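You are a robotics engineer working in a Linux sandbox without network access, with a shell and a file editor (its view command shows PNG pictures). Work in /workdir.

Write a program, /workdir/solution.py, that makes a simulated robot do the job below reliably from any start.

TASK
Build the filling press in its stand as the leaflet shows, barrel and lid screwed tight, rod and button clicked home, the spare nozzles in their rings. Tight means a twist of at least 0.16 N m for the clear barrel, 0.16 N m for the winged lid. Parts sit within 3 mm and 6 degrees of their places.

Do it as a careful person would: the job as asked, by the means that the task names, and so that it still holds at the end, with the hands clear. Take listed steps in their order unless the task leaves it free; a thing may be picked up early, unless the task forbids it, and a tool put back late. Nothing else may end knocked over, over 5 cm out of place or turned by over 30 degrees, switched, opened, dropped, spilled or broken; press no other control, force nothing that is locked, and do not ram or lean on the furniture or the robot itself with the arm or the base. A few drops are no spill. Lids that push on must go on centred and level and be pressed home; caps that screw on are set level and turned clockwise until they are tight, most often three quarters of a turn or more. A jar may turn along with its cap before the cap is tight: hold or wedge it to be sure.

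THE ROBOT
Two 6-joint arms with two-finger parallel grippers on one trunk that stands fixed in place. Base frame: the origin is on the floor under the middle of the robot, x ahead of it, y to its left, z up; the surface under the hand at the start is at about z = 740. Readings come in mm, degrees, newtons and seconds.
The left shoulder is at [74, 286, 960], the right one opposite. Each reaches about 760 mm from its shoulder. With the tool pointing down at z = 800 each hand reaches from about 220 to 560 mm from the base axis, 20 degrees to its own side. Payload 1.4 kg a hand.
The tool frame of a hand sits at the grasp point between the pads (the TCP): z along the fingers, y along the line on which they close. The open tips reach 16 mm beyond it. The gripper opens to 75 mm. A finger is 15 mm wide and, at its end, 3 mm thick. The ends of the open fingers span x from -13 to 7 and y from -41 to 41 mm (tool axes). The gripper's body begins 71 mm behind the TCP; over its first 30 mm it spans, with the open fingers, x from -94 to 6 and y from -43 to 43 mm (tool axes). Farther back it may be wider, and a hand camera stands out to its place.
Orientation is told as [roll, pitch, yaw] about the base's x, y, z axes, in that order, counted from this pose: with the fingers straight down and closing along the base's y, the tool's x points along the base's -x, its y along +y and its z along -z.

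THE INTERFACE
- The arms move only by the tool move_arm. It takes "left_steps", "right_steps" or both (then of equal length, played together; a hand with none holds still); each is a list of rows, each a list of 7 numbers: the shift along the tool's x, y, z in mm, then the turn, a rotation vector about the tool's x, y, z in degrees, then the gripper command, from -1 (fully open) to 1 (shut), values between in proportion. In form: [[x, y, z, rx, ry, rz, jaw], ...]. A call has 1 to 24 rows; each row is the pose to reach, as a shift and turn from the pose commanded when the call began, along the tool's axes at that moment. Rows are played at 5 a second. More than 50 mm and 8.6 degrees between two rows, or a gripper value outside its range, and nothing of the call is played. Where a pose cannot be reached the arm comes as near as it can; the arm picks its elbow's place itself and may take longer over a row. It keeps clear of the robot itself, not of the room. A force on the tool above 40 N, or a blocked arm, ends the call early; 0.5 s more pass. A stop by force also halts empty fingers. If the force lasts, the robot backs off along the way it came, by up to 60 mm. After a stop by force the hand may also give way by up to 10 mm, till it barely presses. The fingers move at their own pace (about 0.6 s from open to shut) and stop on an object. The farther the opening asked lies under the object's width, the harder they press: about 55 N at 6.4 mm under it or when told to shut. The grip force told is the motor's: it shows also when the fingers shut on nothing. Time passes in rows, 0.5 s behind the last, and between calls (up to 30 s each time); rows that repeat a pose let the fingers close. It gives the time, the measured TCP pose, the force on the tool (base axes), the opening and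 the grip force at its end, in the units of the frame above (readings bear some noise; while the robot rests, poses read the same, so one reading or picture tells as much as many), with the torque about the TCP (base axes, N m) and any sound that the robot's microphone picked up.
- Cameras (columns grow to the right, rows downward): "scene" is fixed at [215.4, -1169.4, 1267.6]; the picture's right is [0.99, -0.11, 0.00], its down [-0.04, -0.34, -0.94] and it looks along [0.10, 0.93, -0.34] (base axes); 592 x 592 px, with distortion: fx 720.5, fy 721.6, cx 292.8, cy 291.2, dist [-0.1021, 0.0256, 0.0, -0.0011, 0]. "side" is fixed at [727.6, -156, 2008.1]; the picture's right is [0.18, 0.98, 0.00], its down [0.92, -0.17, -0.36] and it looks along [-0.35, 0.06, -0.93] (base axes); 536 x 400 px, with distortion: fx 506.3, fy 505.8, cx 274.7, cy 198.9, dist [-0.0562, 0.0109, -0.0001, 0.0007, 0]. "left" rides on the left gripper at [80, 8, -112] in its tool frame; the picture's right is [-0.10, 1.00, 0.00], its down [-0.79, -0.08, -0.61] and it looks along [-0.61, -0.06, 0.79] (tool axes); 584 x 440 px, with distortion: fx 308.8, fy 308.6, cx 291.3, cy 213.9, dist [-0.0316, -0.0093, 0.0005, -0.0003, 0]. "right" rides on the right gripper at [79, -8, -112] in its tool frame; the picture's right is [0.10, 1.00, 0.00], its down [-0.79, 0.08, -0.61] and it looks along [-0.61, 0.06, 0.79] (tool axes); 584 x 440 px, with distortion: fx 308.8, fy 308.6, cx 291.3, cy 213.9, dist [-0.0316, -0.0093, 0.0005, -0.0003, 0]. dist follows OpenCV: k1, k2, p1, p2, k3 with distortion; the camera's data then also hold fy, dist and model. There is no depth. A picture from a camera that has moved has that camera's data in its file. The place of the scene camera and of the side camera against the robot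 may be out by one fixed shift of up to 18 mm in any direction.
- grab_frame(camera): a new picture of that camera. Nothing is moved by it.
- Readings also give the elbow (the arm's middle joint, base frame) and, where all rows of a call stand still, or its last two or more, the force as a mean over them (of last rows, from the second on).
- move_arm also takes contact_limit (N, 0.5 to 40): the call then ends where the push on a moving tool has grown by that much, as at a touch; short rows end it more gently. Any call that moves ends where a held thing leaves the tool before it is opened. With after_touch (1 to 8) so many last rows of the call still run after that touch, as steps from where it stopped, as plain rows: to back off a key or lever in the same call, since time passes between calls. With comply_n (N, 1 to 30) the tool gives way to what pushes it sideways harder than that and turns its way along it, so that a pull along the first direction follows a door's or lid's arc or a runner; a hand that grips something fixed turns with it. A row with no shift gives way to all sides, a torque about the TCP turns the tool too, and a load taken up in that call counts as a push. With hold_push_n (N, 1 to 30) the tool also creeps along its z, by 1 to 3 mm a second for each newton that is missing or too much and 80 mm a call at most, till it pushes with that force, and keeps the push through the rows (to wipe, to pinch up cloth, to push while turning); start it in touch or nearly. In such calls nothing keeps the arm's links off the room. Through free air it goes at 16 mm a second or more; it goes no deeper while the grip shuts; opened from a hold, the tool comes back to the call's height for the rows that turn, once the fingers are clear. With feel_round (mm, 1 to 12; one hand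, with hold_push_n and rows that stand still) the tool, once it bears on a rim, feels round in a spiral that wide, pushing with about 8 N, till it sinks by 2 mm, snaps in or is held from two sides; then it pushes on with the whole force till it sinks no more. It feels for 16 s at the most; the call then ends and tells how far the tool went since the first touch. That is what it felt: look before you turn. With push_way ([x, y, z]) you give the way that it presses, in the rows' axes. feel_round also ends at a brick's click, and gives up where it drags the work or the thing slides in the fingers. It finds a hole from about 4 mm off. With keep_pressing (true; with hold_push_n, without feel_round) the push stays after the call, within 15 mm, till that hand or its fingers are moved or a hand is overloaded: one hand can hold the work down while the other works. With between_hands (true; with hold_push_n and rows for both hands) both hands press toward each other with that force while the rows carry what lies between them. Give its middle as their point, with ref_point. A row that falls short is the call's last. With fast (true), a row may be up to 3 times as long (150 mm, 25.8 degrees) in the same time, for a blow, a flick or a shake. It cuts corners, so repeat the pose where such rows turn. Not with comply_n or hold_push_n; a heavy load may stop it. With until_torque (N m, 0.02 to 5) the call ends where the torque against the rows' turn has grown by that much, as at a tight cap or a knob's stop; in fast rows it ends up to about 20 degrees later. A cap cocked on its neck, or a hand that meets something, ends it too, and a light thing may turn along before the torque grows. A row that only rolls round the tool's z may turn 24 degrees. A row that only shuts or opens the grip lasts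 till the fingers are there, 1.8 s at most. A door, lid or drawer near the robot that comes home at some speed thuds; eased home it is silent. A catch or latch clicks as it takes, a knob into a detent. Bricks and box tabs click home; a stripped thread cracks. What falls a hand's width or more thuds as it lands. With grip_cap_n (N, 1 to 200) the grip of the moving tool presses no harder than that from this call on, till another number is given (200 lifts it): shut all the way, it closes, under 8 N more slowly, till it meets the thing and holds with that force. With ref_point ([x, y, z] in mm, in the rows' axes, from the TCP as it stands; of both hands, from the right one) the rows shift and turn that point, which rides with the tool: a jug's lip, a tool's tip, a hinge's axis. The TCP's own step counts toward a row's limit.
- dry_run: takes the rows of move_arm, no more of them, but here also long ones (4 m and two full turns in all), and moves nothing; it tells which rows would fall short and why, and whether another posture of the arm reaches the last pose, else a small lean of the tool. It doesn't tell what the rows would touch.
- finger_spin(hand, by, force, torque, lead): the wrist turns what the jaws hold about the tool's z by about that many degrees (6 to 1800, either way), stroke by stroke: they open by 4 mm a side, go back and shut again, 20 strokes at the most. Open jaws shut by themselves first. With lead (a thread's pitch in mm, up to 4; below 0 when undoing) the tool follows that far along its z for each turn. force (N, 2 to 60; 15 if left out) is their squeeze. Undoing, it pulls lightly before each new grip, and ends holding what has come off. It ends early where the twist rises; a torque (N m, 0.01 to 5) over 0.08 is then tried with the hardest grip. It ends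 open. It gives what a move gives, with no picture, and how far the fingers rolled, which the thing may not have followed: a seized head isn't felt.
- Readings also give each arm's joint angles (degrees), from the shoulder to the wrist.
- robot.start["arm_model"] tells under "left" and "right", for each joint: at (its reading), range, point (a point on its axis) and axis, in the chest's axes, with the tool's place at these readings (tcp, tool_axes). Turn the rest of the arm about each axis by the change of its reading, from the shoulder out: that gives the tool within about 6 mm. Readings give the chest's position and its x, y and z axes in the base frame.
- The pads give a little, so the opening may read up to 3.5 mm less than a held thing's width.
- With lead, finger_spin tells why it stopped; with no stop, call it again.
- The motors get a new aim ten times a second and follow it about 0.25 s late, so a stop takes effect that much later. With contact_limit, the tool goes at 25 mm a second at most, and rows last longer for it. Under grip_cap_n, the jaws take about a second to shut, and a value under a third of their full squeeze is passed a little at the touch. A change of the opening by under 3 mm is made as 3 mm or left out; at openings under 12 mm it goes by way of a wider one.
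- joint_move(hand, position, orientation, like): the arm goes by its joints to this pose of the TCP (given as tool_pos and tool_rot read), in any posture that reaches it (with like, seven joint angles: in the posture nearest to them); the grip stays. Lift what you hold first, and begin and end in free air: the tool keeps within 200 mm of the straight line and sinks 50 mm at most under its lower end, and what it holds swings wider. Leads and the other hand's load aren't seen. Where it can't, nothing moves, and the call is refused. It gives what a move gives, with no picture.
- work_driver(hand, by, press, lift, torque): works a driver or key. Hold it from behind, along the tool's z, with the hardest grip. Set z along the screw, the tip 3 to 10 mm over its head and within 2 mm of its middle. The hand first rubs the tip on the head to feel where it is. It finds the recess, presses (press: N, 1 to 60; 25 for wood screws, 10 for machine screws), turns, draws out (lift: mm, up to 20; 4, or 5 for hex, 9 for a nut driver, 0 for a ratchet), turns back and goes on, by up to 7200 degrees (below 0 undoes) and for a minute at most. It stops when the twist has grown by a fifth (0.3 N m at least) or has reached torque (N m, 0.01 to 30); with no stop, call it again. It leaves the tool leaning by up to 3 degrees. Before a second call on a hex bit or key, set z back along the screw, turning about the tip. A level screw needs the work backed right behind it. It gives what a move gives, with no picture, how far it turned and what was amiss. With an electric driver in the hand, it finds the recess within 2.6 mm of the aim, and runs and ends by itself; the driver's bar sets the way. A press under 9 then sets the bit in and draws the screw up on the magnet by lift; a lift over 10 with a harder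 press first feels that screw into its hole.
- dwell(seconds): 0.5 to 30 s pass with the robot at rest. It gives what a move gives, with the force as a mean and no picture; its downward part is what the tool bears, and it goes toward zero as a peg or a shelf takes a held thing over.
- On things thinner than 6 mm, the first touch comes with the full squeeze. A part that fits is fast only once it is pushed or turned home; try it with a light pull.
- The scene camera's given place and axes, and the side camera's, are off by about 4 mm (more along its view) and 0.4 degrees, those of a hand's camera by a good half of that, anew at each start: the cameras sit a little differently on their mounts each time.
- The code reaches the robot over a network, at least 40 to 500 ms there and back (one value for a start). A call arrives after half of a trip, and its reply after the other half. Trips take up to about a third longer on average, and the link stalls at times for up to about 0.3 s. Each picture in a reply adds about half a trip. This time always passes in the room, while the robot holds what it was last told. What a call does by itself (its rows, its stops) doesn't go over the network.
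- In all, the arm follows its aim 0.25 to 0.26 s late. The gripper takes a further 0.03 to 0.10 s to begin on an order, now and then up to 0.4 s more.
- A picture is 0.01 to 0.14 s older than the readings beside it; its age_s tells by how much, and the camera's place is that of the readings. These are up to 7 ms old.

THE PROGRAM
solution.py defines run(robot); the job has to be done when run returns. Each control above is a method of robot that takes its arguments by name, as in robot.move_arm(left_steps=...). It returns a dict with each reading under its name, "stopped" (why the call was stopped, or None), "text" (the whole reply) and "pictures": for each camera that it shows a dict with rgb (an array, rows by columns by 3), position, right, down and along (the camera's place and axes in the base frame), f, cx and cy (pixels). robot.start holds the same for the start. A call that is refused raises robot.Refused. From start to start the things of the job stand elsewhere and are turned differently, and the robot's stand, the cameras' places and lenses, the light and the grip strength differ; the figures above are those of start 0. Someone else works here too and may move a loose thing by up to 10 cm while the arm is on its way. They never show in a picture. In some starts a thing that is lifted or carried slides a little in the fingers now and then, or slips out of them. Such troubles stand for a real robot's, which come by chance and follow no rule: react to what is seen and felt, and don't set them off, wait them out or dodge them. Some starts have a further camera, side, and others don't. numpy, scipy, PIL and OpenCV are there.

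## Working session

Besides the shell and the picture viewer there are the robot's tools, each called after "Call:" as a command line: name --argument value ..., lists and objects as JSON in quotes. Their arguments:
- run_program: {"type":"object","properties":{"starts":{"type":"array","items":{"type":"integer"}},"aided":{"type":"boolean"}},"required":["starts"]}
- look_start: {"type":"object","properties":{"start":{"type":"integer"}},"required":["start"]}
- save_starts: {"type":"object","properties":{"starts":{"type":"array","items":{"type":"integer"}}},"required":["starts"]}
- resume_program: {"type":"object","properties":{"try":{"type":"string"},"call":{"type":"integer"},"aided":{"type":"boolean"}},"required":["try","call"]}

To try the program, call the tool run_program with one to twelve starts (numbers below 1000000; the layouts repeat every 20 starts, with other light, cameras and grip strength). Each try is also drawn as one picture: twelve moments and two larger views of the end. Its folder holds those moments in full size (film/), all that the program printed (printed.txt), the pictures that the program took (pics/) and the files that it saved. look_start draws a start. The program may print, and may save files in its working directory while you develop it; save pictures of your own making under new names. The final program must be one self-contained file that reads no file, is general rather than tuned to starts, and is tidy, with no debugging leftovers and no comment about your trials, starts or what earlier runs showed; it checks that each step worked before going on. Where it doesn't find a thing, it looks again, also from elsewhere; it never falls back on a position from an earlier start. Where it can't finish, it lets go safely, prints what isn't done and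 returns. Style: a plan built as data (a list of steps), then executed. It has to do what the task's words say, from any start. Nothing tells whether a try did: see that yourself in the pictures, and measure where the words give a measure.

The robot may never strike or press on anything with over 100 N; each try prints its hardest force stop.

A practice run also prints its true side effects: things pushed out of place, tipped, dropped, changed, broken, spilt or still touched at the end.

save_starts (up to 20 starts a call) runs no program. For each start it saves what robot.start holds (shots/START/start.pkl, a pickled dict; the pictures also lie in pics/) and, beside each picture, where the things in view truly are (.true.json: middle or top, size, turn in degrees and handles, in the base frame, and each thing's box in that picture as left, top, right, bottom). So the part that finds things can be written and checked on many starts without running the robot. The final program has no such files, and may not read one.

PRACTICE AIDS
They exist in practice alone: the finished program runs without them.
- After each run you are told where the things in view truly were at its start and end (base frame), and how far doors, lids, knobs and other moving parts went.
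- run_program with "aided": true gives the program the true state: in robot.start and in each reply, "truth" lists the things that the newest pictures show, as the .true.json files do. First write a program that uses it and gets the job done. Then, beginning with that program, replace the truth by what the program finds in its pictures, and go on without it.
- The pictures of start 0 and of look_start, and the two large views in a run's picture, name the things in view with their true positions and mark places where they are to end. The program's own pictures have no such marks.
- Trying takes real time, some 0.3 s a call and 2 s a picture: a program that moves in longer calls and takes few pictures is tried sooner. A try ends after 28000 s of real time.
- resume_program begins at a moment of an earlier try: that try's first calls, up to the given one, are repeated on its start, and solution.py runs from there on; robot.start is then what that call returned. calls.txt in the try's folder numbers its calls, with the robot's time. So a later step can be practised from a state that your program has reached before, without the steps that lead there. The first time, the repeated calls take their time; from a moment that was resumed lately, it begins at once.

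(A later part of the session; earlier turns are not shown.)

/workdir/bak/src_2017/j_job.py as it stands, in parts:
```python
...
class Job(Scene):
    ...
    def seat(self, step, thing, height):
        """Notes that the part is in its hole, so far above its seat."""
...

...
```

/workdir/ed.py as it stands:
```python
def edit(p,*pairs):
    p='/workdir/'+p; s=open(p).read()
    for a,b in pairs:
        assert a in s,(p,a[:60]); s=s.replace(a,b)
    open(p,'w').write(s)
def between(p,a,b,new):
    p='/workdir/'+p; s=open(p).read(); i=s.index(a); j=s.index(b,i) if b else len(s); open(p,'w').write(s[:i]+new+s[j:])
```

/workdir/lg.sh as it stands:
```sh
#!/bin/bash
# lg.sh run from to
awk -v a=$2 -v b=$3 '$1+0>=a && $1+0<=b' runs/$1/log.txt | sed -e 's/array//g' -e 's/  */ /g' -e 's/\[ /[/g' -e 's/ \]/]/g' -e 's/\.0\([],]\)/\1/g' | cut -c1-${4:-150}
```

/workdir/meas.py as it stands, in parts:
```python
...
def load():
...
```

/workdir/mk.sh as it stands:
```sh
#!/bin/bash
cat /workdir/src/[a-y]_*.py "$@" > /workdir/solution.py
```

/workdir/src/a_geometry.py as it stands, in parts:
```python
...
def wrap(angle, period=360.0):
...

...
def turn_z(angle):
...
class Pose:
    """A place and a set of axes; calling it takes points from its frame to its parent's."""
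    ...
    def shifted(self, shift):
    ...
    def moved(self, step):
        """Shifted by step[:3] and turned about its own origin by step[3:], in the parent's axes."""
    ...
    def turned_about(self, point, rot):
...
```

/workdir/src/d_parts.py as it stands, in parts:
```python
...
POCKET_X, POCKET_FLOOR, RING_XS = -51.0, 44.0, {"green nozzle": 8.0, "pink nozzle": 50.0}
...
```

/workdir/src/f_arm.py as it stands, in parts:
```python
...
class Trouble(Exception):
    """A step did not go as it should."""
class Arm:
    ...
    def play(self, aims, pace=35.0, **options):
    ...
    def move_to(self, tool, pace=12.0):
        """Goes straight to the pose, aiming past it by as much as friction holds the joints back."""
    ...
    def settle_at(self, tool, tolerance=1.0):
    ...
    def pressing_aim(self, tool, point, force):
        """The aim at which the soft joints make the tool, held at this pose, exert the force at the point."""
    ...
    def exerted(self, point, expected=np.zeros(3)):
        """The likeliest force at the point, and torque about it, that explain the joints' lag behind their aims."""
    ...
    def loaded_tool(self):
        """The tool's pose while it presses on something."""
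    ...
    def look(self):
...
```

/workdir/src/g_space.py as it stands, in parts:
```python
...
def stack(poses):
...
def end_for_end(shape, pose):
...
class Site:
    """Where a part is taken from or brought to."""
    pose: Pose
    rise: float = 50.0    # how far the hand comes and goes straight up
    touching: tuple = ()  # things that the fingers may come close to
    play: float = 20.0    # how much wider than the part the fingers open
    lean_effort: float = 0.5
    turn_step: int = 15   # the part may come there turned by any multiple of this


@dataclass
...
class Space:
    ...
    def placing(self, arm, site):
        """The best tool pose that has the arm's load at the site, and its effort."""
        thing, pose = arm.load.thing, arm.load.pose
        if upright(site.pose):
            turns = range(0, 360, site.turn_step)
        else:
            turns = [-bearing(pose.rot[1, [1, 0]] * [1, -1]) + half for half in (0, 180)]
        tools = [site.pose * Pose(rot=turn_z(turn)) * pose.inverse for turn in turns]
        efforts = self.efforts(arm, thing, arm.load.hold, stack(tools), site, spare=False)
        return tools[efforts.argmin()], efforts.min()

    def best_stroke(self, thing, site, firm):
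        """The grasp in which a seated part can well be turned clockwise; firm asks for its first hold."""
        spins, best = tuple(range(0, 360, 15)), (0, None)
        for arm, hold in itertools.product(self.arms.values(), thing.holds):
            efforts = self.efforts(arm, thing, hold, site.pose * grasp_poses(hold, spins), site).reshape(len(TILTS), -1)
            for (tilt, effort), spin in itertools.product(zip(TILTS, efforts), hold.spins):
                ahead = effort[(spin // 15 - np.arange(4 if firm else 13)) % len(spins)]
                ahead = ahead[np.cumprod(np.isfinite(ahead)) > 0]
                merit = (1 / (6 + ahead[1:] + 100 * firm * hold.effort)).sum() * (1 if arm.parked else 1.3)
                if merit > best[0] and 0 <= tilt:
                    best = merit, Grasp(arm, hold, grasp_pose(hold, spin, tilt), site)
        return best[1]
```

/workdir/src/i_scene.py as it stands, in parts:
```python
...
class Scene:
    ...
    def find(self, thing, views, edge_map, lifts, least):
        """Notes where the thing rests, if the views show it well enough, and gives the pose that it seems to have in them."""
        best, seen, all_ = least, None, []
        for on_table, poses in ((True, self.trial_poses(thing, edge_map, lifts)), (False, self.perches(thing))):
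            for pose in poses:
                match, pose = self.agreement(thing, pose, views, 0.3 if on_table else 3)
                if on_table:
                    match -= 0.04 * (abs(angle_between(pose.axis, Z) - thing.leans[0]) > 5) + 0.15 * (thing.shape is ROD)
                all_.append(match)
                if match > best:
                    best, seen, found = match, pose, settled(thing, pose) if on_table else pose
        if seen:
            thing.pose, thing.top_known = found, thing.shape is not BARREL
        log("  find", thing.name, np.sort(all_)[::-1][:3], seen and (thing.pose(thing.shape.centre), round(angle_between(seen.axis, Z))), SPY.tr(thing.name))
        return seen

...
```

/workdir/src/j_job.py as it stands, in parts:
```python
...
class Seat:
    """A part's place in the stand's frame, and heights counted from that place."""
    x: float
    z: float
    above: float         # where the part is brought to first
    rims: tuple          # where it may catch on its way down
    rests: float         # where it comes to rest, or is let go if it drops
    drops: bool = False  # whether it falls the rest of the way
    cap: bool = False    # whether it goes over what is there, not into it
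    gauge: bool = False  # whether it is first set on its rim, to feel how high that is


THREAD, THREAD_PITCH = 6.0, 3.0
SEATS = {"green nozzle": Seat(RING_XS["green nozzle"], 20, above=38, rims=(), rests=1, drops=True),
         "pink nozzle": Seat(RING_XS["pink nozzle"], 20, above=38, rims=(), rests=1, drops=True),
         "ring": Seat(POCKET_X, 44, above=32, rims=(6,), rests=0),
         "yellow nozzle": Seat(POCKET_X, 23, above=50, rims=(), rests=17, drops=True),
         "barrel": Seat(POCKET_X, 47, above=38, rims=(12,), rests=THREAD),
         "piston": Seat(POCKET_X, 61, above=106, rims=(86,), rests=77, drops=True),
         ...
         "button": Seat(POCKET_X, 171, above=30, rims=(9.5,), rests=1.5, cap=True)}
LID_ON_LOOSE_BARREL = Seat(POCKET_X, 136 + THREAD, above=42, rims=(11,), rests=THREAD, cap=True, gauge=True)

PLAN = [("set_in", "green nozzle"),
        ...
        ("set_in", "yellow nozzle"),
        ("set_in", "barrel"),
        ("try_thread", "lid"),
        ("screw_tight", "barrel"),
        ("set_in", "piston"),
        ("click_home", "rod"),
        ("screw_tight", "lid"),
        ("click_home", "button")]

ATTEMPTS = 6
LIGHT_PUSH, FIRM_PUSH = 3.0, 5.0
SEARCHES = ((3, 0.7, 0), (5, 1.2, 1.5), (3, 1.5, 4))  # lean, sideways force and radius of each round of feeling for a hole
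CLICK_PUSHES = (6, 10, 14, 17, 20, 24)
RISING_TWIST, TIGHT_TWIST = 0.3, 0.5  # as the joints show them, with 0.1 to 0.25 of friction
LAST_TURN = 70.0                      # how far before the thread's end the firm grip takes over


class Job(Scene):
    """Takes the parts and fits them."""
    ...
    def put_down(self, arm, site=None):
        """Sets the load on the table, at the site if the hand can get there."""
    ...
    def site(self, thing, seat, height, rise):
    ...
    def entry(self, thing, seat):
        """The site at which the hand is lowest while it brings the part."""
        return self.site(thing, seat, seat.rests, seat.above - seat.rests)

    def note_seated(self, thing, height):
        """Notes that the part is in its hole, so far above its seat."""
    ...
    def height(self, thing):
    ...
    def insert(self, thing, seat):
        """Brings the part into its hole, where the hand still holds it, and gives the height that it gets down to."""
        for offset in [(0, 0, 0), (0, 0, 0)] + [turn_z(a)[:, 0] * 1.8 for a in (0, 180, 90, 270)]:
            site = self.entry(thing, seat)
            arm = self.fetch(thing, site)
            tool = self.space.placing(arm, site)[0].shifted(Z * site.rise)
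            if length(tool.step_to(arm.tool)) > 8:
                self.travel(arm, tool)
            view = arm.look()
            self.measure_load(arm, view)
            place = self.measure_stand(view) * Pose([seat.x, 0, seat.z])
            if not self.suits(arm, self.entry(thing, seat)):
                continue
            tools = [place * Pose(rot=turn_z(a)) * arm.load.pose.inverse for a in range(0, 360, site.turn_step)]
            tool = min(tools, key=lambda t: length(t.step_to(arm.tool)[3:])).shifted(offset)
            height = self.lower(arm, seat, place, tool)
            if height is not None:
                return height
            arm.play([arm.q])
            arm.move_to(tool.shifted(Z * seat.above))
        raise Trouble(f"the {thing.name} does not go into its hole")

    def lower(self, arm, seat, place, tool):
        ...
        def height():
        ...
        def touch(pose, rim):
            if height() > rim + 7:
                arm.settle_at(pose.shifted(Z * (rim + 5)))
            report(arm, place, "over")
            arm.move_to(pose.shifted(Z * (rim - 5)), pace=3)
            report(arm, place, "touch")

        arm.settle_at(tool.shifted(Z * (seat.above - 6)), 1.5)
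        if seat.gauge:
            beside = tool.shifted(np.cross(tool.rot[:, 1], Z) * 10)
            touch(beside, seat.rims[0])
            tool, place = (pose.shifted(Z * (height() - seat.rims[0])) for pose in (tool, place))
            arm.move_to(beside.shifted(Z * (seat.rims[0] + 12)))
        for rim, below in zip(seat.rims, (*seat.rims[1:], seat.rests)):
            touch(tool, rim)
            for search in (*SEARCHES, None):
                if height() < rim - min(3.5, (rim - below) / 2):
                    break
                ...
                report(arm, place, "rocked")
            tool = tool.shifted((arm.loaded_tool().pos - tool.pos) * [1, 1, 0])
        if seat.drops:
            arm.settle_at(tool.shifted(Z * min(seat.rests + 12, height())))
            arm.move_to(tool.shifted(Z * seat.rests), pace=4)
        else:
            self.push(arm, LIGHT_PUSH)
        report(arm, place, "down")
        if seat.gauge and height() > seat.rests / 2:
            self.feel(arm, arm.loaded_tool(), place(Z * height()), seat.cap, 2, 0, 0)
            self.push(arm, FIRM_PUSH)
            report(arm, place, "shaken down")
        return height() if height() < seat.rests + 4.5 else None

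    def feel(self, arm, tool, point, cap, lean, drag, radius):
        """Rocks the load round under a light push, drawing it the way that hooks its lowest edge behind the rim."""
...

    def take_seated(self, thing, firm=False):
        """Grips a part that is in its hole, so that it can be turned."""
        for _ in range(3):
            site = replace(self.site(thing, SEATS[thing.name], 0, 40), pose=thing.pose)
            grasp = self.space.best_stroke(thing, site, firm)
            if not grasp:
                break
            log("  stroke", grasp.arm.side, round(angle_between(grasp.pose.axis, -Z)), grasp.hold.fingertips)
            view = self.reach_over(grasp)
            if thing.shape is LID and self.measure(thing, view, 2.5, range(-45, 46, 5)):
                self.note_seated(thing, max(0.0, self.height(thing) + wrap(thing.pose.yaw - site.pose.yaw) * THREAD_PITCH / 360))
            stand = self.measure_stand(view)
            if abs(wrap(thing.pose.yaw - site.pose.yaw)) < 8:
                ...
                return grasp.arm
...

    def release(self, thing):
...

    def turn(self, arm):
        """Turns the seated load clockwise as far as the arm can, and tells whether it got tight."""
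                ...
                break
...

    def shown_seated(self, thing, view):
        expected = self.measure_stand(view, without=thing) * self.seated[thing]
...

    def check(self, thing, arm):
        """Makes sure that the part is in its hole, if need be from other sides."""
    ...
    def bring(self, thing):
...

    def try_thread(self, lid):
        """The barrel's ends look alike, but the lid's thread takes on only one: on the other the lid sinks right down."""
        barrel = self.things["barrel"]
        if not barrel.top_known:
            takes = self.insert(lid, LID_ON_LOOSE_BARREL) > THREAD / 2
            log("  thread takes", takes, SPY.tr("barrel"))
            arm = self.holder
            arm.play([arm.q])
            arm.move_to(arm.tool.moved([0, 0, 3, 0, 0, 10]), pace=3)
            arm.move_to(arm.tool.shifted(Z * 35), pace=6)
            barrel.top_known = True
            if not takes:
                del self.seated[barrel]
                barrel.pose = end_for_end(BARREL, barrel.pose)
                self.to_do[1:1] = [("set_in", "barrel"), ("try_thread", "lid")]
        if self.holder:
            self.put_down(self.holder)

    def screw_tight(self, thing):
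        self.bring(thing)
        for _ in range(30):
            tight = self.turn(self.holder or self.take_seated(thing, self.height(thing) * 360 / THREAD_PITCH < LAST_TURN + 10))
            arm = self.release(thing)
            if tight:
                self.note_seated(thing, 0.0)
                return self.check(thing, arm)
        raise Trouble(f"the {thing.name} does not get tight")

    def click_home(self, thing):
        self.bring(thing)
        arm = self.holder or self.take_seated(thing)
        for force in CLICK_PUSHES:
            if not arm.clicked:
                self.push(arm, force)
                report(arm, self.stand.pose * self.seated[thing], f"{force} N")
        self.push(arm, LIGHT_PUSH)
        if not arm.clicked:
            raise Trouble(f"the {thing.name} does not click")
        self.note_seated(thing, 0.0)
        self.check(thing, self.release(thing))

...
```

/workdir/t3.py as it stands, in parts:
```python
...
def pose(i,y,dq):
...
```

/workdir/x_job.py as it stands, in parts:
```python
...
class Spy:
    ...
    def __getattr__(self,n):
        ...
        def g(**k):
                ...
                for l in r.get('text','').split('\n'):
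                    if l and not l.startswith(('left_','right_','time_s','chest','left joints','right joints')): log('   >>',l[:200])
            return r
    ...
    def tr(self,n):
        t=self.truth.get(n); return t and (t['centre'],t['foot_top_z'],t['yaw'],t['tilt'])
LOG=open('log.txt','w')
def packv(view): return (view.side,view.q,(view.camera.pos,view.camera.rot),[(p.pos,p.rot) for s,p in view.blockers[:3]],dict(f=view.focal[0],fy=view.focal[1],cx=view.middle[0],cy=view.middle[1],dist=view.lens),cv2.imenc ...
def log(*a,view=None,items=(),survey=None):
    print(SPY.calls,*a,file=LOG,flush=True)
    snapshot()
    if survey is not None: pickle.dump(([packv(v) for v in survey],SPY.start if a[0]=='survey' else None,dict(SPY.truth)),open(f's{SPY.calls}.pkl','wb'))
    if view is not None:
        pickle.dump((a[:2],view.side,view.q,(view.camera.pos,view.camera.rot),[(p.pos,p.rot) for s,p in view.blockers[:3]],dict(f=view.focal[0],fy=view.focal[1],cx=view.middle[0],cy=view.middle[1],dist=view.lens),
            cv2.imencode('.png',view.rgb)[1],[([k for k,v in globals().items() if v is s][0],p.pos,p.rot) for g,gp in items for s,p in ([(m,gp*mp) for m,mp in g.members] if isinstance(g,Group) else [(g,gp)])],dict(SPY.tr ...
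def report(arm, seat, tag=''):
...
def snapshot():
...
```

View /workdir/v/s.png

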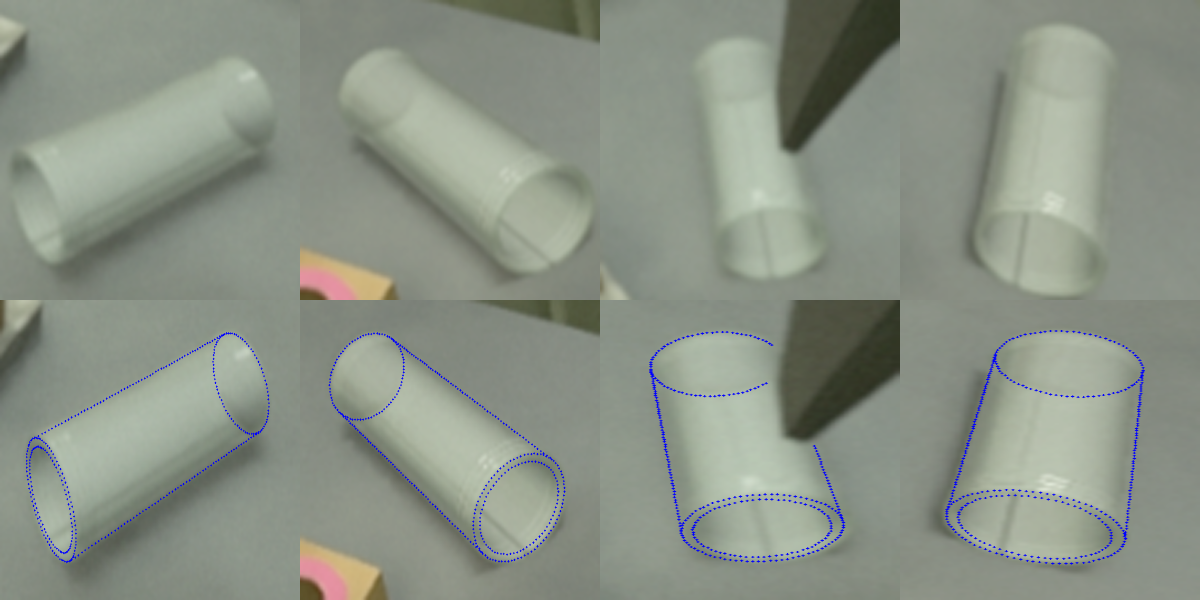

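```bash
cd /workdir && cp -r src bak/src_2050 && python3 - <<'EOF'
from ed import *
J='src/j_job.py'
edit(J,
("""    gauge: bool = False  # whether it is first set on its rim, to feel how high that is
""","""    trial: bool = False  # whether it only goes on to try the thread; it first feels how high the rim is
"""),
("""THREAD, THREAD_PITCH = 6.0, 3.0
""","""THREAD, MM_PER_DEGREE = 6.0, 3 / 360
"""),
("""LID_ON_LOOSE_BARREL = Seat(POCKET_X, 136 + THREAD, above=42, rims=(11,), rests=THREAD, cap=True, gauge=True)
""","""LID_TRIAL = replace(SEATS["lid"], above=42, rims=(11,), trial=True)
"""),
("""        ("set_in", "barrel"),
        ("try_thread", "lid"),
        ("screw_tight", "barrel"),
""","""        ("screw_tight", "barrel"),
        ("try_thread", "lid"),
"""),
("""        ("click_home", "button")]
""","""        ("click_home", "button")]
TURNING_OVER = [("turn_over", "barrel"), ("screw_tight", "barrel"), ("try_thread", "lid")]
"""),
("""LIGHT_PUSH, FIRM_PUSH = 3.0, 5.0
""","""LIGHT_PUSH, FIRM_PUSH, HARD_PUSH = 3.0, 5.0, 10.0
"""),
("""LAST_TURN = 70.0                      # how far before the thread's end the firm grip takes over
""","""LAST_TURN = 70.0                      # how far before the thread's end the firm grip takes over
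THREAD_TURN, THREAD_DOUBT = 735.0, 40.0  # how far a tight part is turned back till it comes free
TRIAL_TURN = 30                       # a thread that has taken lets go only after it has been turned in and out again
"""),
("""        return self.site(thing, seat, seat.rests, seat.above - seat.rests)
""","""        return replace(self.site(thing, seat, seat.rests, seat.above - seat.rests), swing=TRIAL_TURN * seat.trial)
"""),
("        if seat.gauge:\n","        if seat.trial:\n"),
("        if seat.gauge and height()","        if seat.trial and height()"),
("""            tools = [place * Pose(rot=turn_z(a)) * arm.load.pose.inverse for a in range(0, 360, site.turn_step)]
""","""            tools = [place * Pose(rot=turn_z(a)) * arm.load.pose.inverse for a in range(0, 360, site.turn_step)]
"""),
("""    def take_seated(self, thing, firm=False):
        \"\"\"Grips a part that is in its hole, so that it can be turned.\"\"\"
""","""    def take_seated(self, thing, turn, firm=True):
        \"\"\"Grips a part that is in its hole, so that as much as can be of this clockwise turn is in reach.\"\"\"
"""),
("self.space.best_stroke(thing, site, firm)","self.space.best_stroke(thing, site, turn, firm)"),
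("wrap(thing.pose.yaw - site.pose.yaw) * THREAD_PITCH / 360))","wrap(thing.pose.yaw - site.pose.yaw) * MM_PER_DEGREE))"),
)
between(J,"    def turn(self, arm):","    def shown_seated",'''    def thread_poses(self, arm, start, angles):
        axis = (start * arm.load.pose).pos
        return [start.turned_about(axis, turn_z(-angle)).shifted(-Z * angle * MM_PER_DEGREE) for angle in angles]

    def room_to_turn(self, arm, way):
        """How far the arm can turn its seated load: clockwise if way is 1, anticlockwise if it is -1."""
        thing, tools = arm.load.thing, self.thread_poses(arm, arm.loaded_tool(), way * np.arange(5, 211, 5))
        efforts = self.space.efforts(arm, thing, arm.load.hold, stack(tools), self.site(thing, SEATS[thing.name], 0, 40), spare=False)
        return 5.0 * np.cumprod(np.isfinite(efforts)).sum()

    def turn(self, arm, start, first, last, push):
        """Turns the load from one clockwise angle to another, counted from the start, and gives the twist that it then exerts."""
        thing, axis = arm.load.thing, (start * arm.load.pose).pos
        angles = np.linspace(first, last, 4 + int(abs(last - first) / 6))[1:]
        arm.play([arm.pressing_aim(tool, axis, -Z * push) for tool in self.thread_poses(arm, start, angles)])
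        if thing in self.seated:
            self.seated[thing] = self.seated[thing].moved([0, 0, (first - last) * MM_PER_DEGREE, 0, 0, first - last])
        return -arm.exerted(axis, -Z * push)[5]

    def turns_left(self, thing):
        return self.height(thing) / MM_PER_DEGREE

    def tighten(self, arm):
        """Turns the seated load clockwise as far as the arm can, and tells whether it got tight."""
        thing, start, angle, twist, all_ = arm.load.thing, arm.loaded_tool(), 0.0, 0.0, []
        room = self.room_to_turn(arm, 1)
        while twist < TIGHT_TWIST and angle < room:
            running = self.turns_left(thing) - LAST_TURN
            if running < 1 and arm.load.hold.effort > 1 and angle > 0:
                break
            step = min(np.clip(running, 6, 6 if twist > RISING_TWIST else 45), room - angle)
            twist = self.turn(arm, start, angle, angle + step, FIRM_PUSH if running < 1 else LIGHT_PUSH)
            angle += step
            all_.append(twist)
        log("  turned", angle, "left", round(self.turns_left(thing)), np.array(all_))
        return twist >= TIGHT_TWIST

    def lift_off(self, arm, angles):
        """Turns the load through the angles, which free it from its thread, and lifts it; the ring must stay behind."""
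        for _ in range(3):
            start = arm.loaded_tool()
            for first, last in zip((0, *angles), angles):
                log("  free", last, round(self.turn(arm, start, first, last, LIGHT_PUSH / 2), 2))
            free = arm.loaded_tool()
            arm.move_to(free.shifted(Z * 35), pace=6)
            if self.shown_seated(self.things["ring"], arm.look()):
                return
            arm.settle_at(free.shifted(Z * 10))
            arm.move_to(free, pace=3)
            self.feel(arm, free, (free * arm.load.pose).pos, False, *SEARCHES[0])
            angles = (TRIAL_TURN - angles[-1] / 2, -THREAD_DOUBT / 2)
        raise Trouble(f"the {arm.load.thing.name} does not come off")

''')
between(J,"    def try_thread(self, lid):","    def click_home",'''    def try_thread(self, lid):
        """The barrel's ends look alike, but the lid's thread takes on only one: on the other the lid sinks right down."""
        barrel = self.things["barrel"]
        if not barrel.top_known:
            takes = self.insert(lid, LID_TRIAL) > THREAD / 2
            log("  thread takes", takes, SPY.tr("barrel"))
            self.lift_off(self.holder, (TRIAL_TURN, -TRIAL_TURN / 2))
            barrel.top_known = True
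            if not takes:
                self.to_do[1:1] = TURNING_OVER
        if self.holder:
            self.put_down(self.holder)

    def turn_over(self, thing):
        """Unscrews the part, stands it on the table and from now on takes its other end for the top."""
        while thing in self.seated:
            to_go = THREAD_TURN - self.turns_left(thing)
            arm = self.take_seated(thing, -to_go - THREAD_DOUBT)
            room = self.room_to_turn(arm, -1)
            if to_go + THREAD_DOUBT <= room or to_go <= THREAD_DOUBT + 1:
                self.lift_off(arm, (-min(to_go + THREAD_DOUBT, room),))
                del self.seated[thing]
            else:
                start, angle = arm.loaded_tool(), min(room, to_go - THREAD_DOUBT)
                loosen = min(angle, 20) * (to_go > THREAD_TURN - 20)
                log("  loosen", self.turn(arm, start, 0, -loosen, HARD_PUSH) if loosen else "")
                log("  undo", angle, "of", to_go, self.turn(arm, start, -loosen, -angle, LIGHT_PUSH))
                self.release(thing)
        if self.holder:
            self.put_down(self.holder)
            thing.pose = end_for_end(thing.shape, thing.pose)

    def screw_tight(self, thing):
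        self.bring(thing)
        for _ in range(30):
            to_go = self.turns_left(thing)
            tight = self.tighten(self.holder or self.take_seated(thing, max(to_go, 0) + 45, to_go < LAST_TURN + 10))
            arm = self.release(thing)
            if tight:
                self.note_seated(thing, 0.0)
                return self.check(thing, arm)
        raise Trouble(f"the {thing.name} does not get tight")

''')
edit(J,("arm = self.holder or self.take_seated(thing)","arm = self.holder or self.take_seated(thing, 15)"),
("self.note_seated(thing, max(0.0, self.height(thing) + wrap(thing.pose.yaw - site.pose.yaw) * MM_PER_DEGREE))","self.note_seated(thing, self.height(thing) + wrap(thing.pose.yaw - site.pose.yaw) * MM_PER_DEGREE)"))
G='src/g_space.py'
edit(G,("""    turn_step: int = 15   # the part may come there turned by any multiple of this
""","""    turn_step: int = 15   # the part may come there turned by any multiple of this
    swing: int = 0        # how far the hand must be able to turn it there, either way
"""),
("""        efforts = self.efforts(arm, thing, arm.load.hold, stack(tools), site, spare=False)
        return""","""        efforts = self.efforts(arm, thing, arm.load.hold, stack(tools), site, spare=False)
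        steps = site.swing // site.turn_step
        efforts = np.max([np.roll(efforts, k) for k in range(-steps, steps + 1)], 0)
        return"""),
("""    def best_stroke(self, thing, site, firm):
        \"\"\"The grasp in which a seated part can well be turned clockwise; firm asks for its first hold.\"\"\"
        spins, best = tuple(range(0, 360, 15)), (0, None)
""","""    def best_stroke(self, thing, site, turn, firm):
        \"\"\"The grasp in which a seated part can best be given a clockwise turn; firm asks for its first hold.\"\"\"
        spins, best = tuple(range(0, 360, 15)), (0, None)
        steps = int(np.sign(turn)) * np.arange(min(int(abs(turn) / 15) + 2, 14))
"""),
("effort[(spin // 15 - np.arange(4 if firm else 13)) % len(spins)]","effort[(spin // 15 - steps) % len(spins)]"),
("if merit > best[0] and 0 <= tilt:","if merit > best[0] and tilt >= 0 and not hold.from_below:"))
edit('src/i_scene.py',("""                all_.append(match)
""","""                match += 0.08 * thing.shape.clear
                all_.append(match)
"""))
edit('x_job.py',("""    snapshot()
""","""    snapshot()
    if a[0]=='TROUBLE':
        TR.append(str(a[1])[:30])
        if TR.count(TR[-1])>=(2 if 'nowhere' in str(a[1]) else 4): raise SystemError('same trouble again')
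"""),("LOG=open","TR=[]\nLOG=open"),("if l and not l.startswith(('left_'","if l and not l.startswith(('stops so far','left_'"))
EOF
grep -n "THREAD_PITCH\|gauge\|set_in" src/*.py; ./mk.sh x_job.py; python3 -c "import solution"; grep -n "    def set_in" -A4 src/j_job.py
```

```text
src/j_job.py:28:PLAN = [("set_in", "green nozzle"),
src/j_job.py:29:        ("set_in", "pink nozzle"),
src/j_job.py:30:        ("set_in", "ring"),
src/j_job.py:31:        ("set_in", "yellow nozzle"),
src/j_job.py:34:        ("set_in", "piston"),
src/j_job.py:343:    def set_in(self, thing):
343:    def set_in(self, thing):
344-        self.bring(thing)
345-        self.check(thing, self.release(thing) if self.holder else min(self.arms.values(), key=lambda arm: arm.parked))
346-
347-    def try_thread(self, lid):
```

```bash
cd /workdir && python3 - <<'EOF'
from ed import *
J='src/j_job.py'
between(J,"    def lift_off(self, arm, angles):","    def shown_seated",'''    def lift_off(self, arm, angles):
        """Turns the load through the angles, which free it from its thread, and lifts it; the ring must stay behind."""
        self.seated.pop(arm.load.thing, None)
        for _ in range(3):
            start = arm.loaded_tool()
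            for first, last in zip((0, *angles), angles):
                log("  free", last, round(self.turn(arm, start, first, last, LIGHT_PUSH / 2), 2))
            free = arm.loaded_tool()
            arm.move_to(free.shifted(Z * 35), pace=6)
            if self.shown_seated(self.things["ring"], arm.look()):
                return
            arm.settle_at(free.shifted(Z * 10))
            arm.move_to(free, pace=3)
            self.feel(arm, free, (free * arm.load.pose).pos, False, *SEARCHES[0])
            angles = (TRIAL_TURN, -TRIAL_TURN / 2)
        raise Trouble(f"the {arm.load.thing.name} does not come off")

''')
edit(J,("""                del self.seated[thing]
            else:""","""            else:"""),
("""            self.put_down(self.holder)
            thing.pose = end_for_end(thing.shape, thing.pose)
""","""            self.put_down(self.holder)
            thing.pose, thing.top_known = end_for_end(thing.shape, thing.pose), True
"""),
("""        while thing in self.seated:
            to_go""","""        thing.top_known = False
        while thing in self.seated:
            to_go"""),
("""        for _ in range(30):
            to_go = self.turns_left(thing)
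""","""        for _ in range(30):
            to_go = self.turns_left(thing)
            if to_go < -360:
                break
"""))
EOF
./mk.sh x_job.py; python3 -c "import solution"
```

```text
(no output)
```

Call:
run_program --starts '[0,3,5,6]' --aided true

```text
start 0: the program ran to its end; ended at 848 s after 538 calls; force stops 0; side effects: none; picture: runs/033_start0/film.png
truly, at the start (base frame, mm): press stand middle [446.0, -48.0, 765.0], turned 84.0 degrees; nozzle ring middle [353.0, -226.0, 747.0], turned -128.0 degrees; pink nozzle middle [250.0, 192.0, 759.0], turned -4.0 degrees; yellow nozzle middle [358.0, 189.0, 759.0], turned 24.0 degrees; green nozzle middle [426.0, 105.0, 759.0], turned -93.0 degrees; piston middle [510.0, -185.0, 751.0], turned -85.0 degrees; clear barrel middle [517.0, -280.0, 760.0], turned -174.0 degrees; plunger rod middle [227.0, -50.0, 798.0], turned -103.0 degrees; winged lid middle [230.0, -279.0, 751.0], turned 124.0 degrees; thumb button middle [329.0, -7.0, 752.0], turned 128.0 degrees; drying block middle [242.0, 14.0, 756.0], turned -103.0 degrees; green felt pen middle [347.0, 364.0, 758.0], turned -90.0 degrees; leaflet middle [689.0, 11.0, 873.0], turned -76.0 degrees; pen rest middle [347.0, 359.0, 749.0], turned -90.0 degrees; thumb nut middle [422.0, 370.0, 747.0], turned -90.0 degrees; crank handle middle [247.0, 410.0, 756.0], turned -90.0 degrees
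truly, at the end (base frame, mm): press stand middle [446.0, -48.0, 765.0], turned 83.0 degrees; nozzle ring middle [441.0, -88.0, 791.0], turned -100.0 degrees; pink nozzle middle [453.0, 13.0, 779.0], turned 123.0 degrees; yellow nozzle middle [441.0, -88.0, 782.0], turned -24.0 degrees; green nozzle middle [447.0, -30.0, 779.0], turned -109.0 degrees; piston middle [441.0, -88.0, 812.0], turned -111.0 degrees; clear barrel middle [441.0, -88.0, 837.0], turned 81.0 degrees; plunger rod middle [441.0, -88.0, 867.0], turned -117.0 degrees; winged lid middle [441.0, -88.0, 888.0], turned -161.0 degrees; thumb button middle [441.0, -88.0, 924.0], turned 104.0 degrees; crank handle middle [247.0, 410.0, 756.0], turned -90.0 degrees; rubber chuck middle [247.0, 475.0, 750.0], turned -90.0 degrees; small wheel middle [327.0, 475.0, 754.0], turned -90.0 degrees; green felt pen middle [347.0, 364.0, 758.0], turned -90.0 degrees; drive wheel middle [302.0, 570.0, 753.0], turned -90.0 degrees; pen rest middle [347.0, 359.0, 749.0], turned -90.0 degrees
The filling press is built.
calls 538 real 605 cpu 77

start 3: the program ran to its end; ended at 1041 s after 607 calls; force stops 0; side effects: none; picture: runs/033_start3/film.png
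truly, at the start (base frame, mm): press stand middle [516.0, 73.0, 765.0], turned -107.0 degrees; nozzle ring middle [451.0, -144.0, 747.0], turned -158.0 degrees; pink nozzle middle [272.0, -19.0, 759.0], turned -70.0 degrees; yellow nozzle middle [347.0, 10.0, 759.0], turned -174.0 degrees; green nozzle middle [298.0, -84.0, 759.0], turned -71.0 degrees; piston middle [479.0, -266.0, 751.0], turned -138.0 degrees; clear barrel middle [618.0, -199.0, 760.0], turned -172.0 degrees; plunger rod middle [337.0, 81.0, 798.0], turned -77.0 degrees; winged lid middle [312.0, -178.0, 751.0], turned 71.0 degrees; thumb button middle [455.0, 234.0, 752.0], turned -120.0 degrees; crank handle middle [297.0, 460.0, 756.0], turned -90.0 degrees; rubber chuck middle [297.0, 525.0, 750.0], turned -90.0 degrees; green felt pen middle [397.0, 414.0, 758.0], turned -90.0 degrees; pen rest middle [397.0, 409.0, 749.0], turned -90.0 degrees; small wheel middle [377.0, 525.0, 754.0], turned -90.0 degrees; thumb nut middle [472.0, 420.0, 747.0], turned -90.0 degrees
truly, at the end (base frame, mm): press stand middle [513.0, 74.0, 765.0], turned -112.0 degrees; nozzle ring middle [528.0, 112.0, 791.0], turned -175.0 degrees; pink nozzle middle [491.0, 18.0, 779.0], turned -97.0 degrees; yellow nozzle middle [528.0, 111.0, 782.0], turned -159.0 degrees; green nozzle middle [507.0, 57.0, 779.0], turned -30.0 degrees; piston middle [529.0, 112.0, 812.0], turned -101.0 degrees; clear barrel middle [528.0, 112.0, 837.0], turned -32.0 degrees; plunger rod middle [529.0, 112.0, 867.0], turned -66.0 degrees; winged lid middle [528.0, 112.0, 888.0], turned 140.0 degrees; thumb button middle [529.0, 112.0, 924.0], turned -136.0 degrees; crank handle middle [297.0, 460.0, 756.0], turned -90.0 degrees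; rubber chuck middle [297.0, 525.0, 750.0], turned -90.0 degrees; green felt pen middle [397.0, 414.0, 758.0], turned -90.0 degrees; small wheel middle [377.0, 525.0, 754.0], turned -90.0 degrees; pen rest middle [397.0, 409.0, 749.0], turned -90.0 degrees; drive wheel middle [352.0, 620.0, 753.0], turned -90.0 degrees
barrel: the left arm finds no clear way
The filling press is built.
calls 607 real 696 cpu 81

start 5: the program ran to its end; ended at 1203 s after 723 calls; force stops 0; side effects: none; picture: runs/033_start5/film.png
truly, at the start (base frame, mm): press stand middle [577.0, -15.0, 765.0], turned -90.0 degrees; nozzle ring middle [472.0, 74.0, 747.0], turned 149.0 degrees; pink nozzle middle [608.0, 182.0, 759.0], turned 43.0 degrees; yellow nozzle middle [517.0, 266.0, 759.0], turned 42.0 degrees; green nozzle middle [313.0, 134.0, 759.0], turned 20.0 degrees; piston middle [502.0, -185.0, 751.0], turned 2.0 degrees; clear barrel middle [363.0, 4.0, 760.0], turned -10.0 degrees; plunger rod middle [393.0, 89.0, 798.0], turned -82.0 degrees; winged lid middle [385.0, -105.0, 751.0], turned -174.0 degrees; thumb button middle [673.0, -97.0, 752.0], turned -4.0 degrees; drying block middle [383.0, 154.0, 756.0], turned -82.0 degrees; green felt pen middle [447.0, 414.0, 758.0], turned -90.0 degrees; crank handle middle [347.0, 460.0, 756.0], turned -90.0 degrees; pen rest middle [447.0, 409.0, 749.0], turned -90.0 degrees; thumb nut middle [522.0, 420.0, 747.0], turned -90.0 degrees; rubber chuck middle [347.0, 525.0, 750.0], turned -90.0 degrees
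truly, at the end (base frame, mm): press stand middle [575.0, -14.0, 765.0], turned -94.0 degrees; nozzle ring middle [578.0, 26.0, 791.0], turned 148.0 degrees; pink nozzle middle [572.0, -74.0, 779.0], turned -12.0 degrees; yellow nozzle middle [578.0, 25.0, 782.0], turned -45.0 degrees; green nozzle middle [574.0, -32.0, 779.0], turned -5.0 degrees; piston middle [577.0, 26.0, 812.0], turned -4.0 degrees; clear barrel middle [578.0, 26.0, 837.0], turned -166.0 degrees; plunger rod middle [577.0, 26.0, 867.0], turned -86.0 degrees; winged lid middle [578.0, 26.0, 888.0], turned -166.0 degrees; thumb button middle [577.0, 26.0, 924.0], turned 5.0 degrees; crank handle middle [347.0, 460.0, 756.0], turned -90.0 degrees; rubber chuck middle [347.0, 525.0, 750.0], turned -90.0 degrees; green felt pen middle [447.0, 414.0, 758.0], turned -90.0 degrees; small wheel middle [427.0, 525.0, 754.0], turned -90.0 degrees; pen rest middle [447.0, 409.0, 749.0], turned -90.0 degrees; drive wheel middle [402.0, 620.0, 753.0], turned -90.0 degrees
barrel: the fingers did not get round the barrel
The filling press is built.
calls 723 real 819 cpu 93

start 6: the program ran to its end; ended at 1414 s after 843 calls; force stops 0; side effects: none; picture: runs/033_start6/film.png
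truly, at the start (base frame, mm): press stand middle [531.0, 63.0, 765.0], turned -77.0 degrees; nozzle ring middle [416.0, 78.0, 747.0], turned -99.0 degrees; pink nozzle middle [412.0, -10.0, 759.0], turned 67.0 degrees; yellow nozzle middle [444.0, 228.0, 759.0], turned -115.0 degrees; green nozzle middle [390.0, 371.0, 759.0], turned -22.0 degrees; piston middle [642.0, 162.0, 751.0], turned 14.0 degrees; clear barrel middle [573.0, -102.0, 760.0], turned -17.0 degrees; plunger rod middle [383.0, 146.0, 798.0], turned -88.0 degrees; winged lid middle [393.0, -119.0, 751.0], turned -8.0 degrees; thumb button middle [453.0, 405.0, 752.0], turned 167.0 degrees; drying block middle [381.0, 212.0, 756.0], turned -88.0 degrees; green felt pen middle [447.0, 514.0, 758.0], turned -90.0 degrees; pen rest middle [447.0, 509.0, 749.0], turned -90.0 degrees; crank handle middle [347.0, 560.0, 756.0], turned -90.0 degrees; thumb nut middle [522.0, 520.0, 747.0], turned -90.0 degrees; purple pen holder middle [590.0, 515.0, 782.0], turned -90.0 degrees
truly, at the end (base frame, mm): press stand middle [530.0, 63.0, 765.0], turned -81.0 degrees; nozzle ring middle [524.0, 102.0, 791.0], turned -24.0 degrees; pink nozzle middle [540.0, 3.0, 779.0], turned 48.0 degrees; yellow nozzle middle [525.0, 102.0, 782.0], turned -160.0 degrees; green nozzle middle [533.0, 44.0, 779.0], turned -81.0 degrees; piston middle [524.0, 102.0, 812.0], turned -9.0 degrees; clear barrel middle [524.0, 102.0, 837.0], turned 19.0 degrees; plunger rod middle [524.0, 102.0, 867.0], turned -79.0 degrees; winged lid middle [524.0, 102.0, 888.0], turned 6.0 degrees; thumb button middle [524.0, 102.0, 924.0], turned 139.0 degrees; crank handle middle [347.0, 560.0, 756.0], turned -90.0 degrees; green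 felt pen middle [447.0, 514.0, 758.0], turned -90.0 degrees; rubber chuck middle [347.0, 625.0, 750.0], turned -90.0 degrees; pen rest middle [447.0, 509.0, 749.0], turned -90.0 degrees; small wheel middle [427.0, 625.0, 754.0], turned -90.0 degrees; drying block middle [380.0, 212.0, 756.0], turned -88.0 degrees
barrel: the left arm did not get there: stopped in row 5 (left hand): the held thing left the tool; the commanded pose is now the measured one
The filling press is built.
calls 843 real 915 cpu 95
```

```bash
cd /workdir && cp -r src bak/src_first_full && for k in 0 3 5 6; do echo == $k; ./lg.sh 033_start$k 76 2000 200 | grep -E "turned|TROUBLE|>>|free|undo|loosen|takes|wider| N at" | cut -c1-170; done
```

```text
== 0
184 wider 0.77 0.68 [1.71 0.09 0.33 0.16 0.31 0.37]
215 turned 105.0 left 615 [0.15 0.1 0.13]
232 turned 210.0 left 405 [0.13 0.06 0.06 0.15 0.1]
250 turned 210.0 left 195 [0.11 0.09 0.13 0.1 0.07]
279 turned 209.0 left -14 [0.15 0.11 0.1 0.08 0.08 0.07 0.14 0.09 0.13 0.11 0.1 0.11 0.23 0.33 0.37 0.37 0.54]
293 wider 0.59 0.59 [0.49 1.27 -0.42 0.66 1.22 -0.62]
296 wider 0.61 0.62 [0.2 -0.09 -0.11 0.31 0.48 -0.03]
331 thread takes True ([442, -88, 837], [787, 887], 85, 0)
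332 free 30 0.13
333 free -15.0 -0.06
393 6 N at [0.3 0.4 0.] lean [-0.2 0.1] yaw -0.0 F [0. -0.1 -5.4]
394 10 N at [0.9 1.4 -0.6] lean [-0.2 0.2] yaw 0.1 F [0.2 -0.5 -8.5]
395 >> heard: snap
395 14 N at [0.6 0.4 -1.6] lean [-0.2 -0.] yaw 0.1 F [-0.3 0. -11.8]
431 turned 105.0 left 615 [0.09 0.09 0.06]
449 turned 210.0 left 405 [0.11 0.08 0.11 0.05 0.07]
465 turned 180.0 left 225 [0.07 0.06 0.13 0.05]
485 turned 185.0 left 41 [0.09 0.06 0.11 0.04 0.07 0.04 0.18 0.1 0.12]
505 turned 54.0 left -14 [0.09 0.05 0.07 0.19 0.21 0.3 0.36 0.4 0.81]
531 >> heard: snap
531 6 N at [-1.3 1.2 1.5] lean [-0.4 0.2] yaw -0.0 F [0.2 -0.2 -5.]
== 3
215 turned 35.0 left 685 [0.11]
228 turned 150.0 left 535 [0.09 0.04 0.13 0.06]
244 turned 155.0 left 380 [0.06 0.21 0.13 0.13]
259 turned 150.0 left 230 [0.11 0.18 0.14 0.13]
262 TROUBLE the left arm finds no clear way
279 turned 150.0 left 80 [0.08 0.11 0.07 0.24]
308 turned 100.00000000000057 left -20 [0.07 0.13 0.19 0.15 0.08 0.15 0.19 0.13 0.11 0.15 0.2 0.26 0.34 0.35 0.38 0.83]
337 thread takes True ([528, 111, 837], [787, 887], -28, 0)
338 free 30 0.13
339 free -15.0 -0.09
423 6 N at [-5.4 -2. 0.9] lean [-0. 0.1] yaw 0.0 F [-0.2 -0. -5.6]
424 10 N at [-5.4 -2.7 1.1] lean [-0.1 0.1] yaw 0.1 F [-0.3 0. -8.9]
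425 >> heard: snap
425 14 N at [-4.8 -2.1 0.5] lean [0.1 -0.3] yaw 0.0 F [-0.3 0.3 -12.2]
475 turned 70.0 left 650 [0.05 0.13]
490 turned 135.0 left 515 [0.12 0.24 0.14]
506 turned 140.0 left 375 [0.18 0.13 0.19 0.08]
519 turned 105.0 left 270 [0.11 0.09 0.21]
532 turned 135.0 left 134 [0.14 0.15 0.19]
546 turned 64.6556909940341 left 70 [0.13 0.18]
571 turned 84.0 left -13 [0.17 0.12 0.07 0.12 0.14 0.11 0.12 0.15 0.17 0.31 0.36 0.37 0.4 0.76]
600 >> heard: snap
600 6 N at [-2. -0.2 1.9] lean [0.1 -0.] yaw -0.0 F [-0. 0.3 -5.8]
== 5
228 wider 0.41 0.55 [-12.42 -0.11 11.68 0.05 -12.67 -0.17]
232 wider 0.63 0.61 [-4.05 0.38 5.18 0.16 -5.69 -0.64]
260 turned 25.0 left 695 [0.13]
275 turned 100.0 left 595 [0.17 0.15 0.2]
291 turned 110.0 left 485 [0.16 0.17 0.24]
305 turned 105.0 left 380 [0.17 0.19 0.26]
317 TROUBLE the fingers did not get round the barrel
333 turned 105.0 left 275 [0.13 0.12 0.16]
347 turned 105.0 left 170 [0.08 0.17 0.12]
361 turned 105.0 left 65 [0.14 0.13 0.25 0.09]
385 turned 84.0 left -19 [0.02 0.1 0.06 0.13 0.11 0.16 0.21 0.12 0.2 0.24 0.29 0.44 0.47 0.74]
418 thread takes True ([578, 26, 837], [787, 887], -170, 0)
419 free 30 0.14
420 free -15.0 -0.14
485 6 N at [-2.3 -0.4 -0.9] lean [-0. 0.1] yaw 0.1 F [-0.2 0.1 -5.6]
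486 10 N at [-2.3 -0.9 -1.4] lean [-0.1 0.1] yaw -0.0 F [-0.6 0.1 -8.9]
487 >> heard: snap
487 14 N at [-1.5 0.8 -3.] lean [0.2 -0.1] yaw -0.1 F [-0.6 0.3 -12.5]
536 turned 50.0 left 670 [0.14 0.21]
550 turned 105.0 left 565 [0.12 0.16 0.31]
563 turned 110.0 left 455 [0.2 0.16 0.21]
579 turned 120.0 left 336 [0.11 0.25 0.27]
592 turned 105.0 left 231 [0.09 0.22 0.26]
609 turned 125.0 left 105 [0.11 0.09 0.16]
622 turned 36.20125665558362 left 70 [0.13]
647 turned 78.0 left -7 [0.03 0.18 0.16 0.11 0.29 0.26 0.12 0.12 0.19 0.36 0.44 0.46 0.65]
715 >> heard: snap
== 6
183 >> stopped in row 5 (left hand): the held thing left the tool; the commanded pose is now the measured one
183 TROUBLE the left arm did not get there: stopped in row 5 (left hand): the held thing left the tool; the commanded pose is now the measured one
223 wider 0.66 0.66 [0.7 -0.03 -0.24 0.03 0.49 0.17]
249 turned 70.0 left 650 [0.12 0.11]
267 turned 185.0 left 465 [0.07 0.1 0.03 0.12 0.03]
285 turned 180.0 left 285 [0.12 0.13 0.08 0.15]
300 turned 185.0 left 100 [0.04 0.14 0.05 0.1 0.09]
328 turned 114.00000000000028 left -14 [0.16 0.05 0.13 0.11 0.15 0.13 0.12 0.12 0.12 0.14 0.19 0.31 0.33 0.39 0.57]
360 thread takes False ([522, 102, 837], [787, 887], 60, 180)
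361 free 30 0.08
362 free -15.0 -0.04
381 loosen -0.21731744101630168
383 undo 160.0 of 735.0 -0.07316912326364511
396 loosen 
398 undo 165.0 of 575.0000000000006 -0.12140522747298021
409 loosen 
411 undo 150.0 of 410.00000000000057 -0.09357871581782273
423 loosen 
425 undo 150.0 of 260.00000000000057 -0.05168768447868444
439 loosen 
440 undo 70.00000000000057 of 110.00000000000057 -0.10877213611490699
453 free -80.00000000000023 -0.05
493 wider 0.53 0.56 [-11.19 0.77 10.73 -0.15 -12.53 0.53]
516 wider 0.79 0.49 [-1. 0.15 4.6 -0.04 -3.08 0.02]
525 turned 55.0 left 665 [0.09 0.08]
543 turned 180.0 left 485 [0.01 0.06 0.08 0.08]
561 turned 190.0 left 295 [0.06 0.06 0.13 0.05 0.09]
578 turned 200.0 left 95 [0.14 0.07 0.05 0.1 0.09]
605 turned 114.99999999999972 left -20 [0.11 0.1 0.11 0.13 0.07 0.07 0.03 0.1 0.07 0.09 0.14 0.25 0.29 0.34 0.44 0.68]
660 6 N at [-3. -1.8 1.7] lean [0.3 0.5] yaw -0.1 F [-0.3 -0.6 -5.5]
661 10 N at [-3.6 -2. 2.2] lean [0.1 0.3] yaw -0.0 F [-0.2 -0.2 -9.]
662 14 N at [-3.6 -2.3 2.] lean [-0. 0.2] yaw -0.1 F [-0.4 -0. -12.3]
663 >> heard: snap
663 17 N at [-3.2 -2. 0.8] lean [0.4 0.1] yaw -0.1 F [-0.4 -0.2 -14.5]
715 turned 70.0 left 650 [0.07 0.11]
729 turned 140.0 left 510 [0.14 0.05 -0.03 0.13]
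741 turned 110.0 left 399 [0.14 0.04 0.13]
757 turned 145.0 left 255 [0.09 0.09 0.05 0.18]
771 turned 155.0 left 100 [0.01 0.14 0.27 0.08]
784 turned 29.459583068730808 left 70 [0.06]
810 turned 84.0 left -9 [0.1 0.07 0.14 0.18 0.15 0.14 0.09 0.18 0.15 0.18 0.24 0.3 0.44 0.61]
836 >> heard: snap
```

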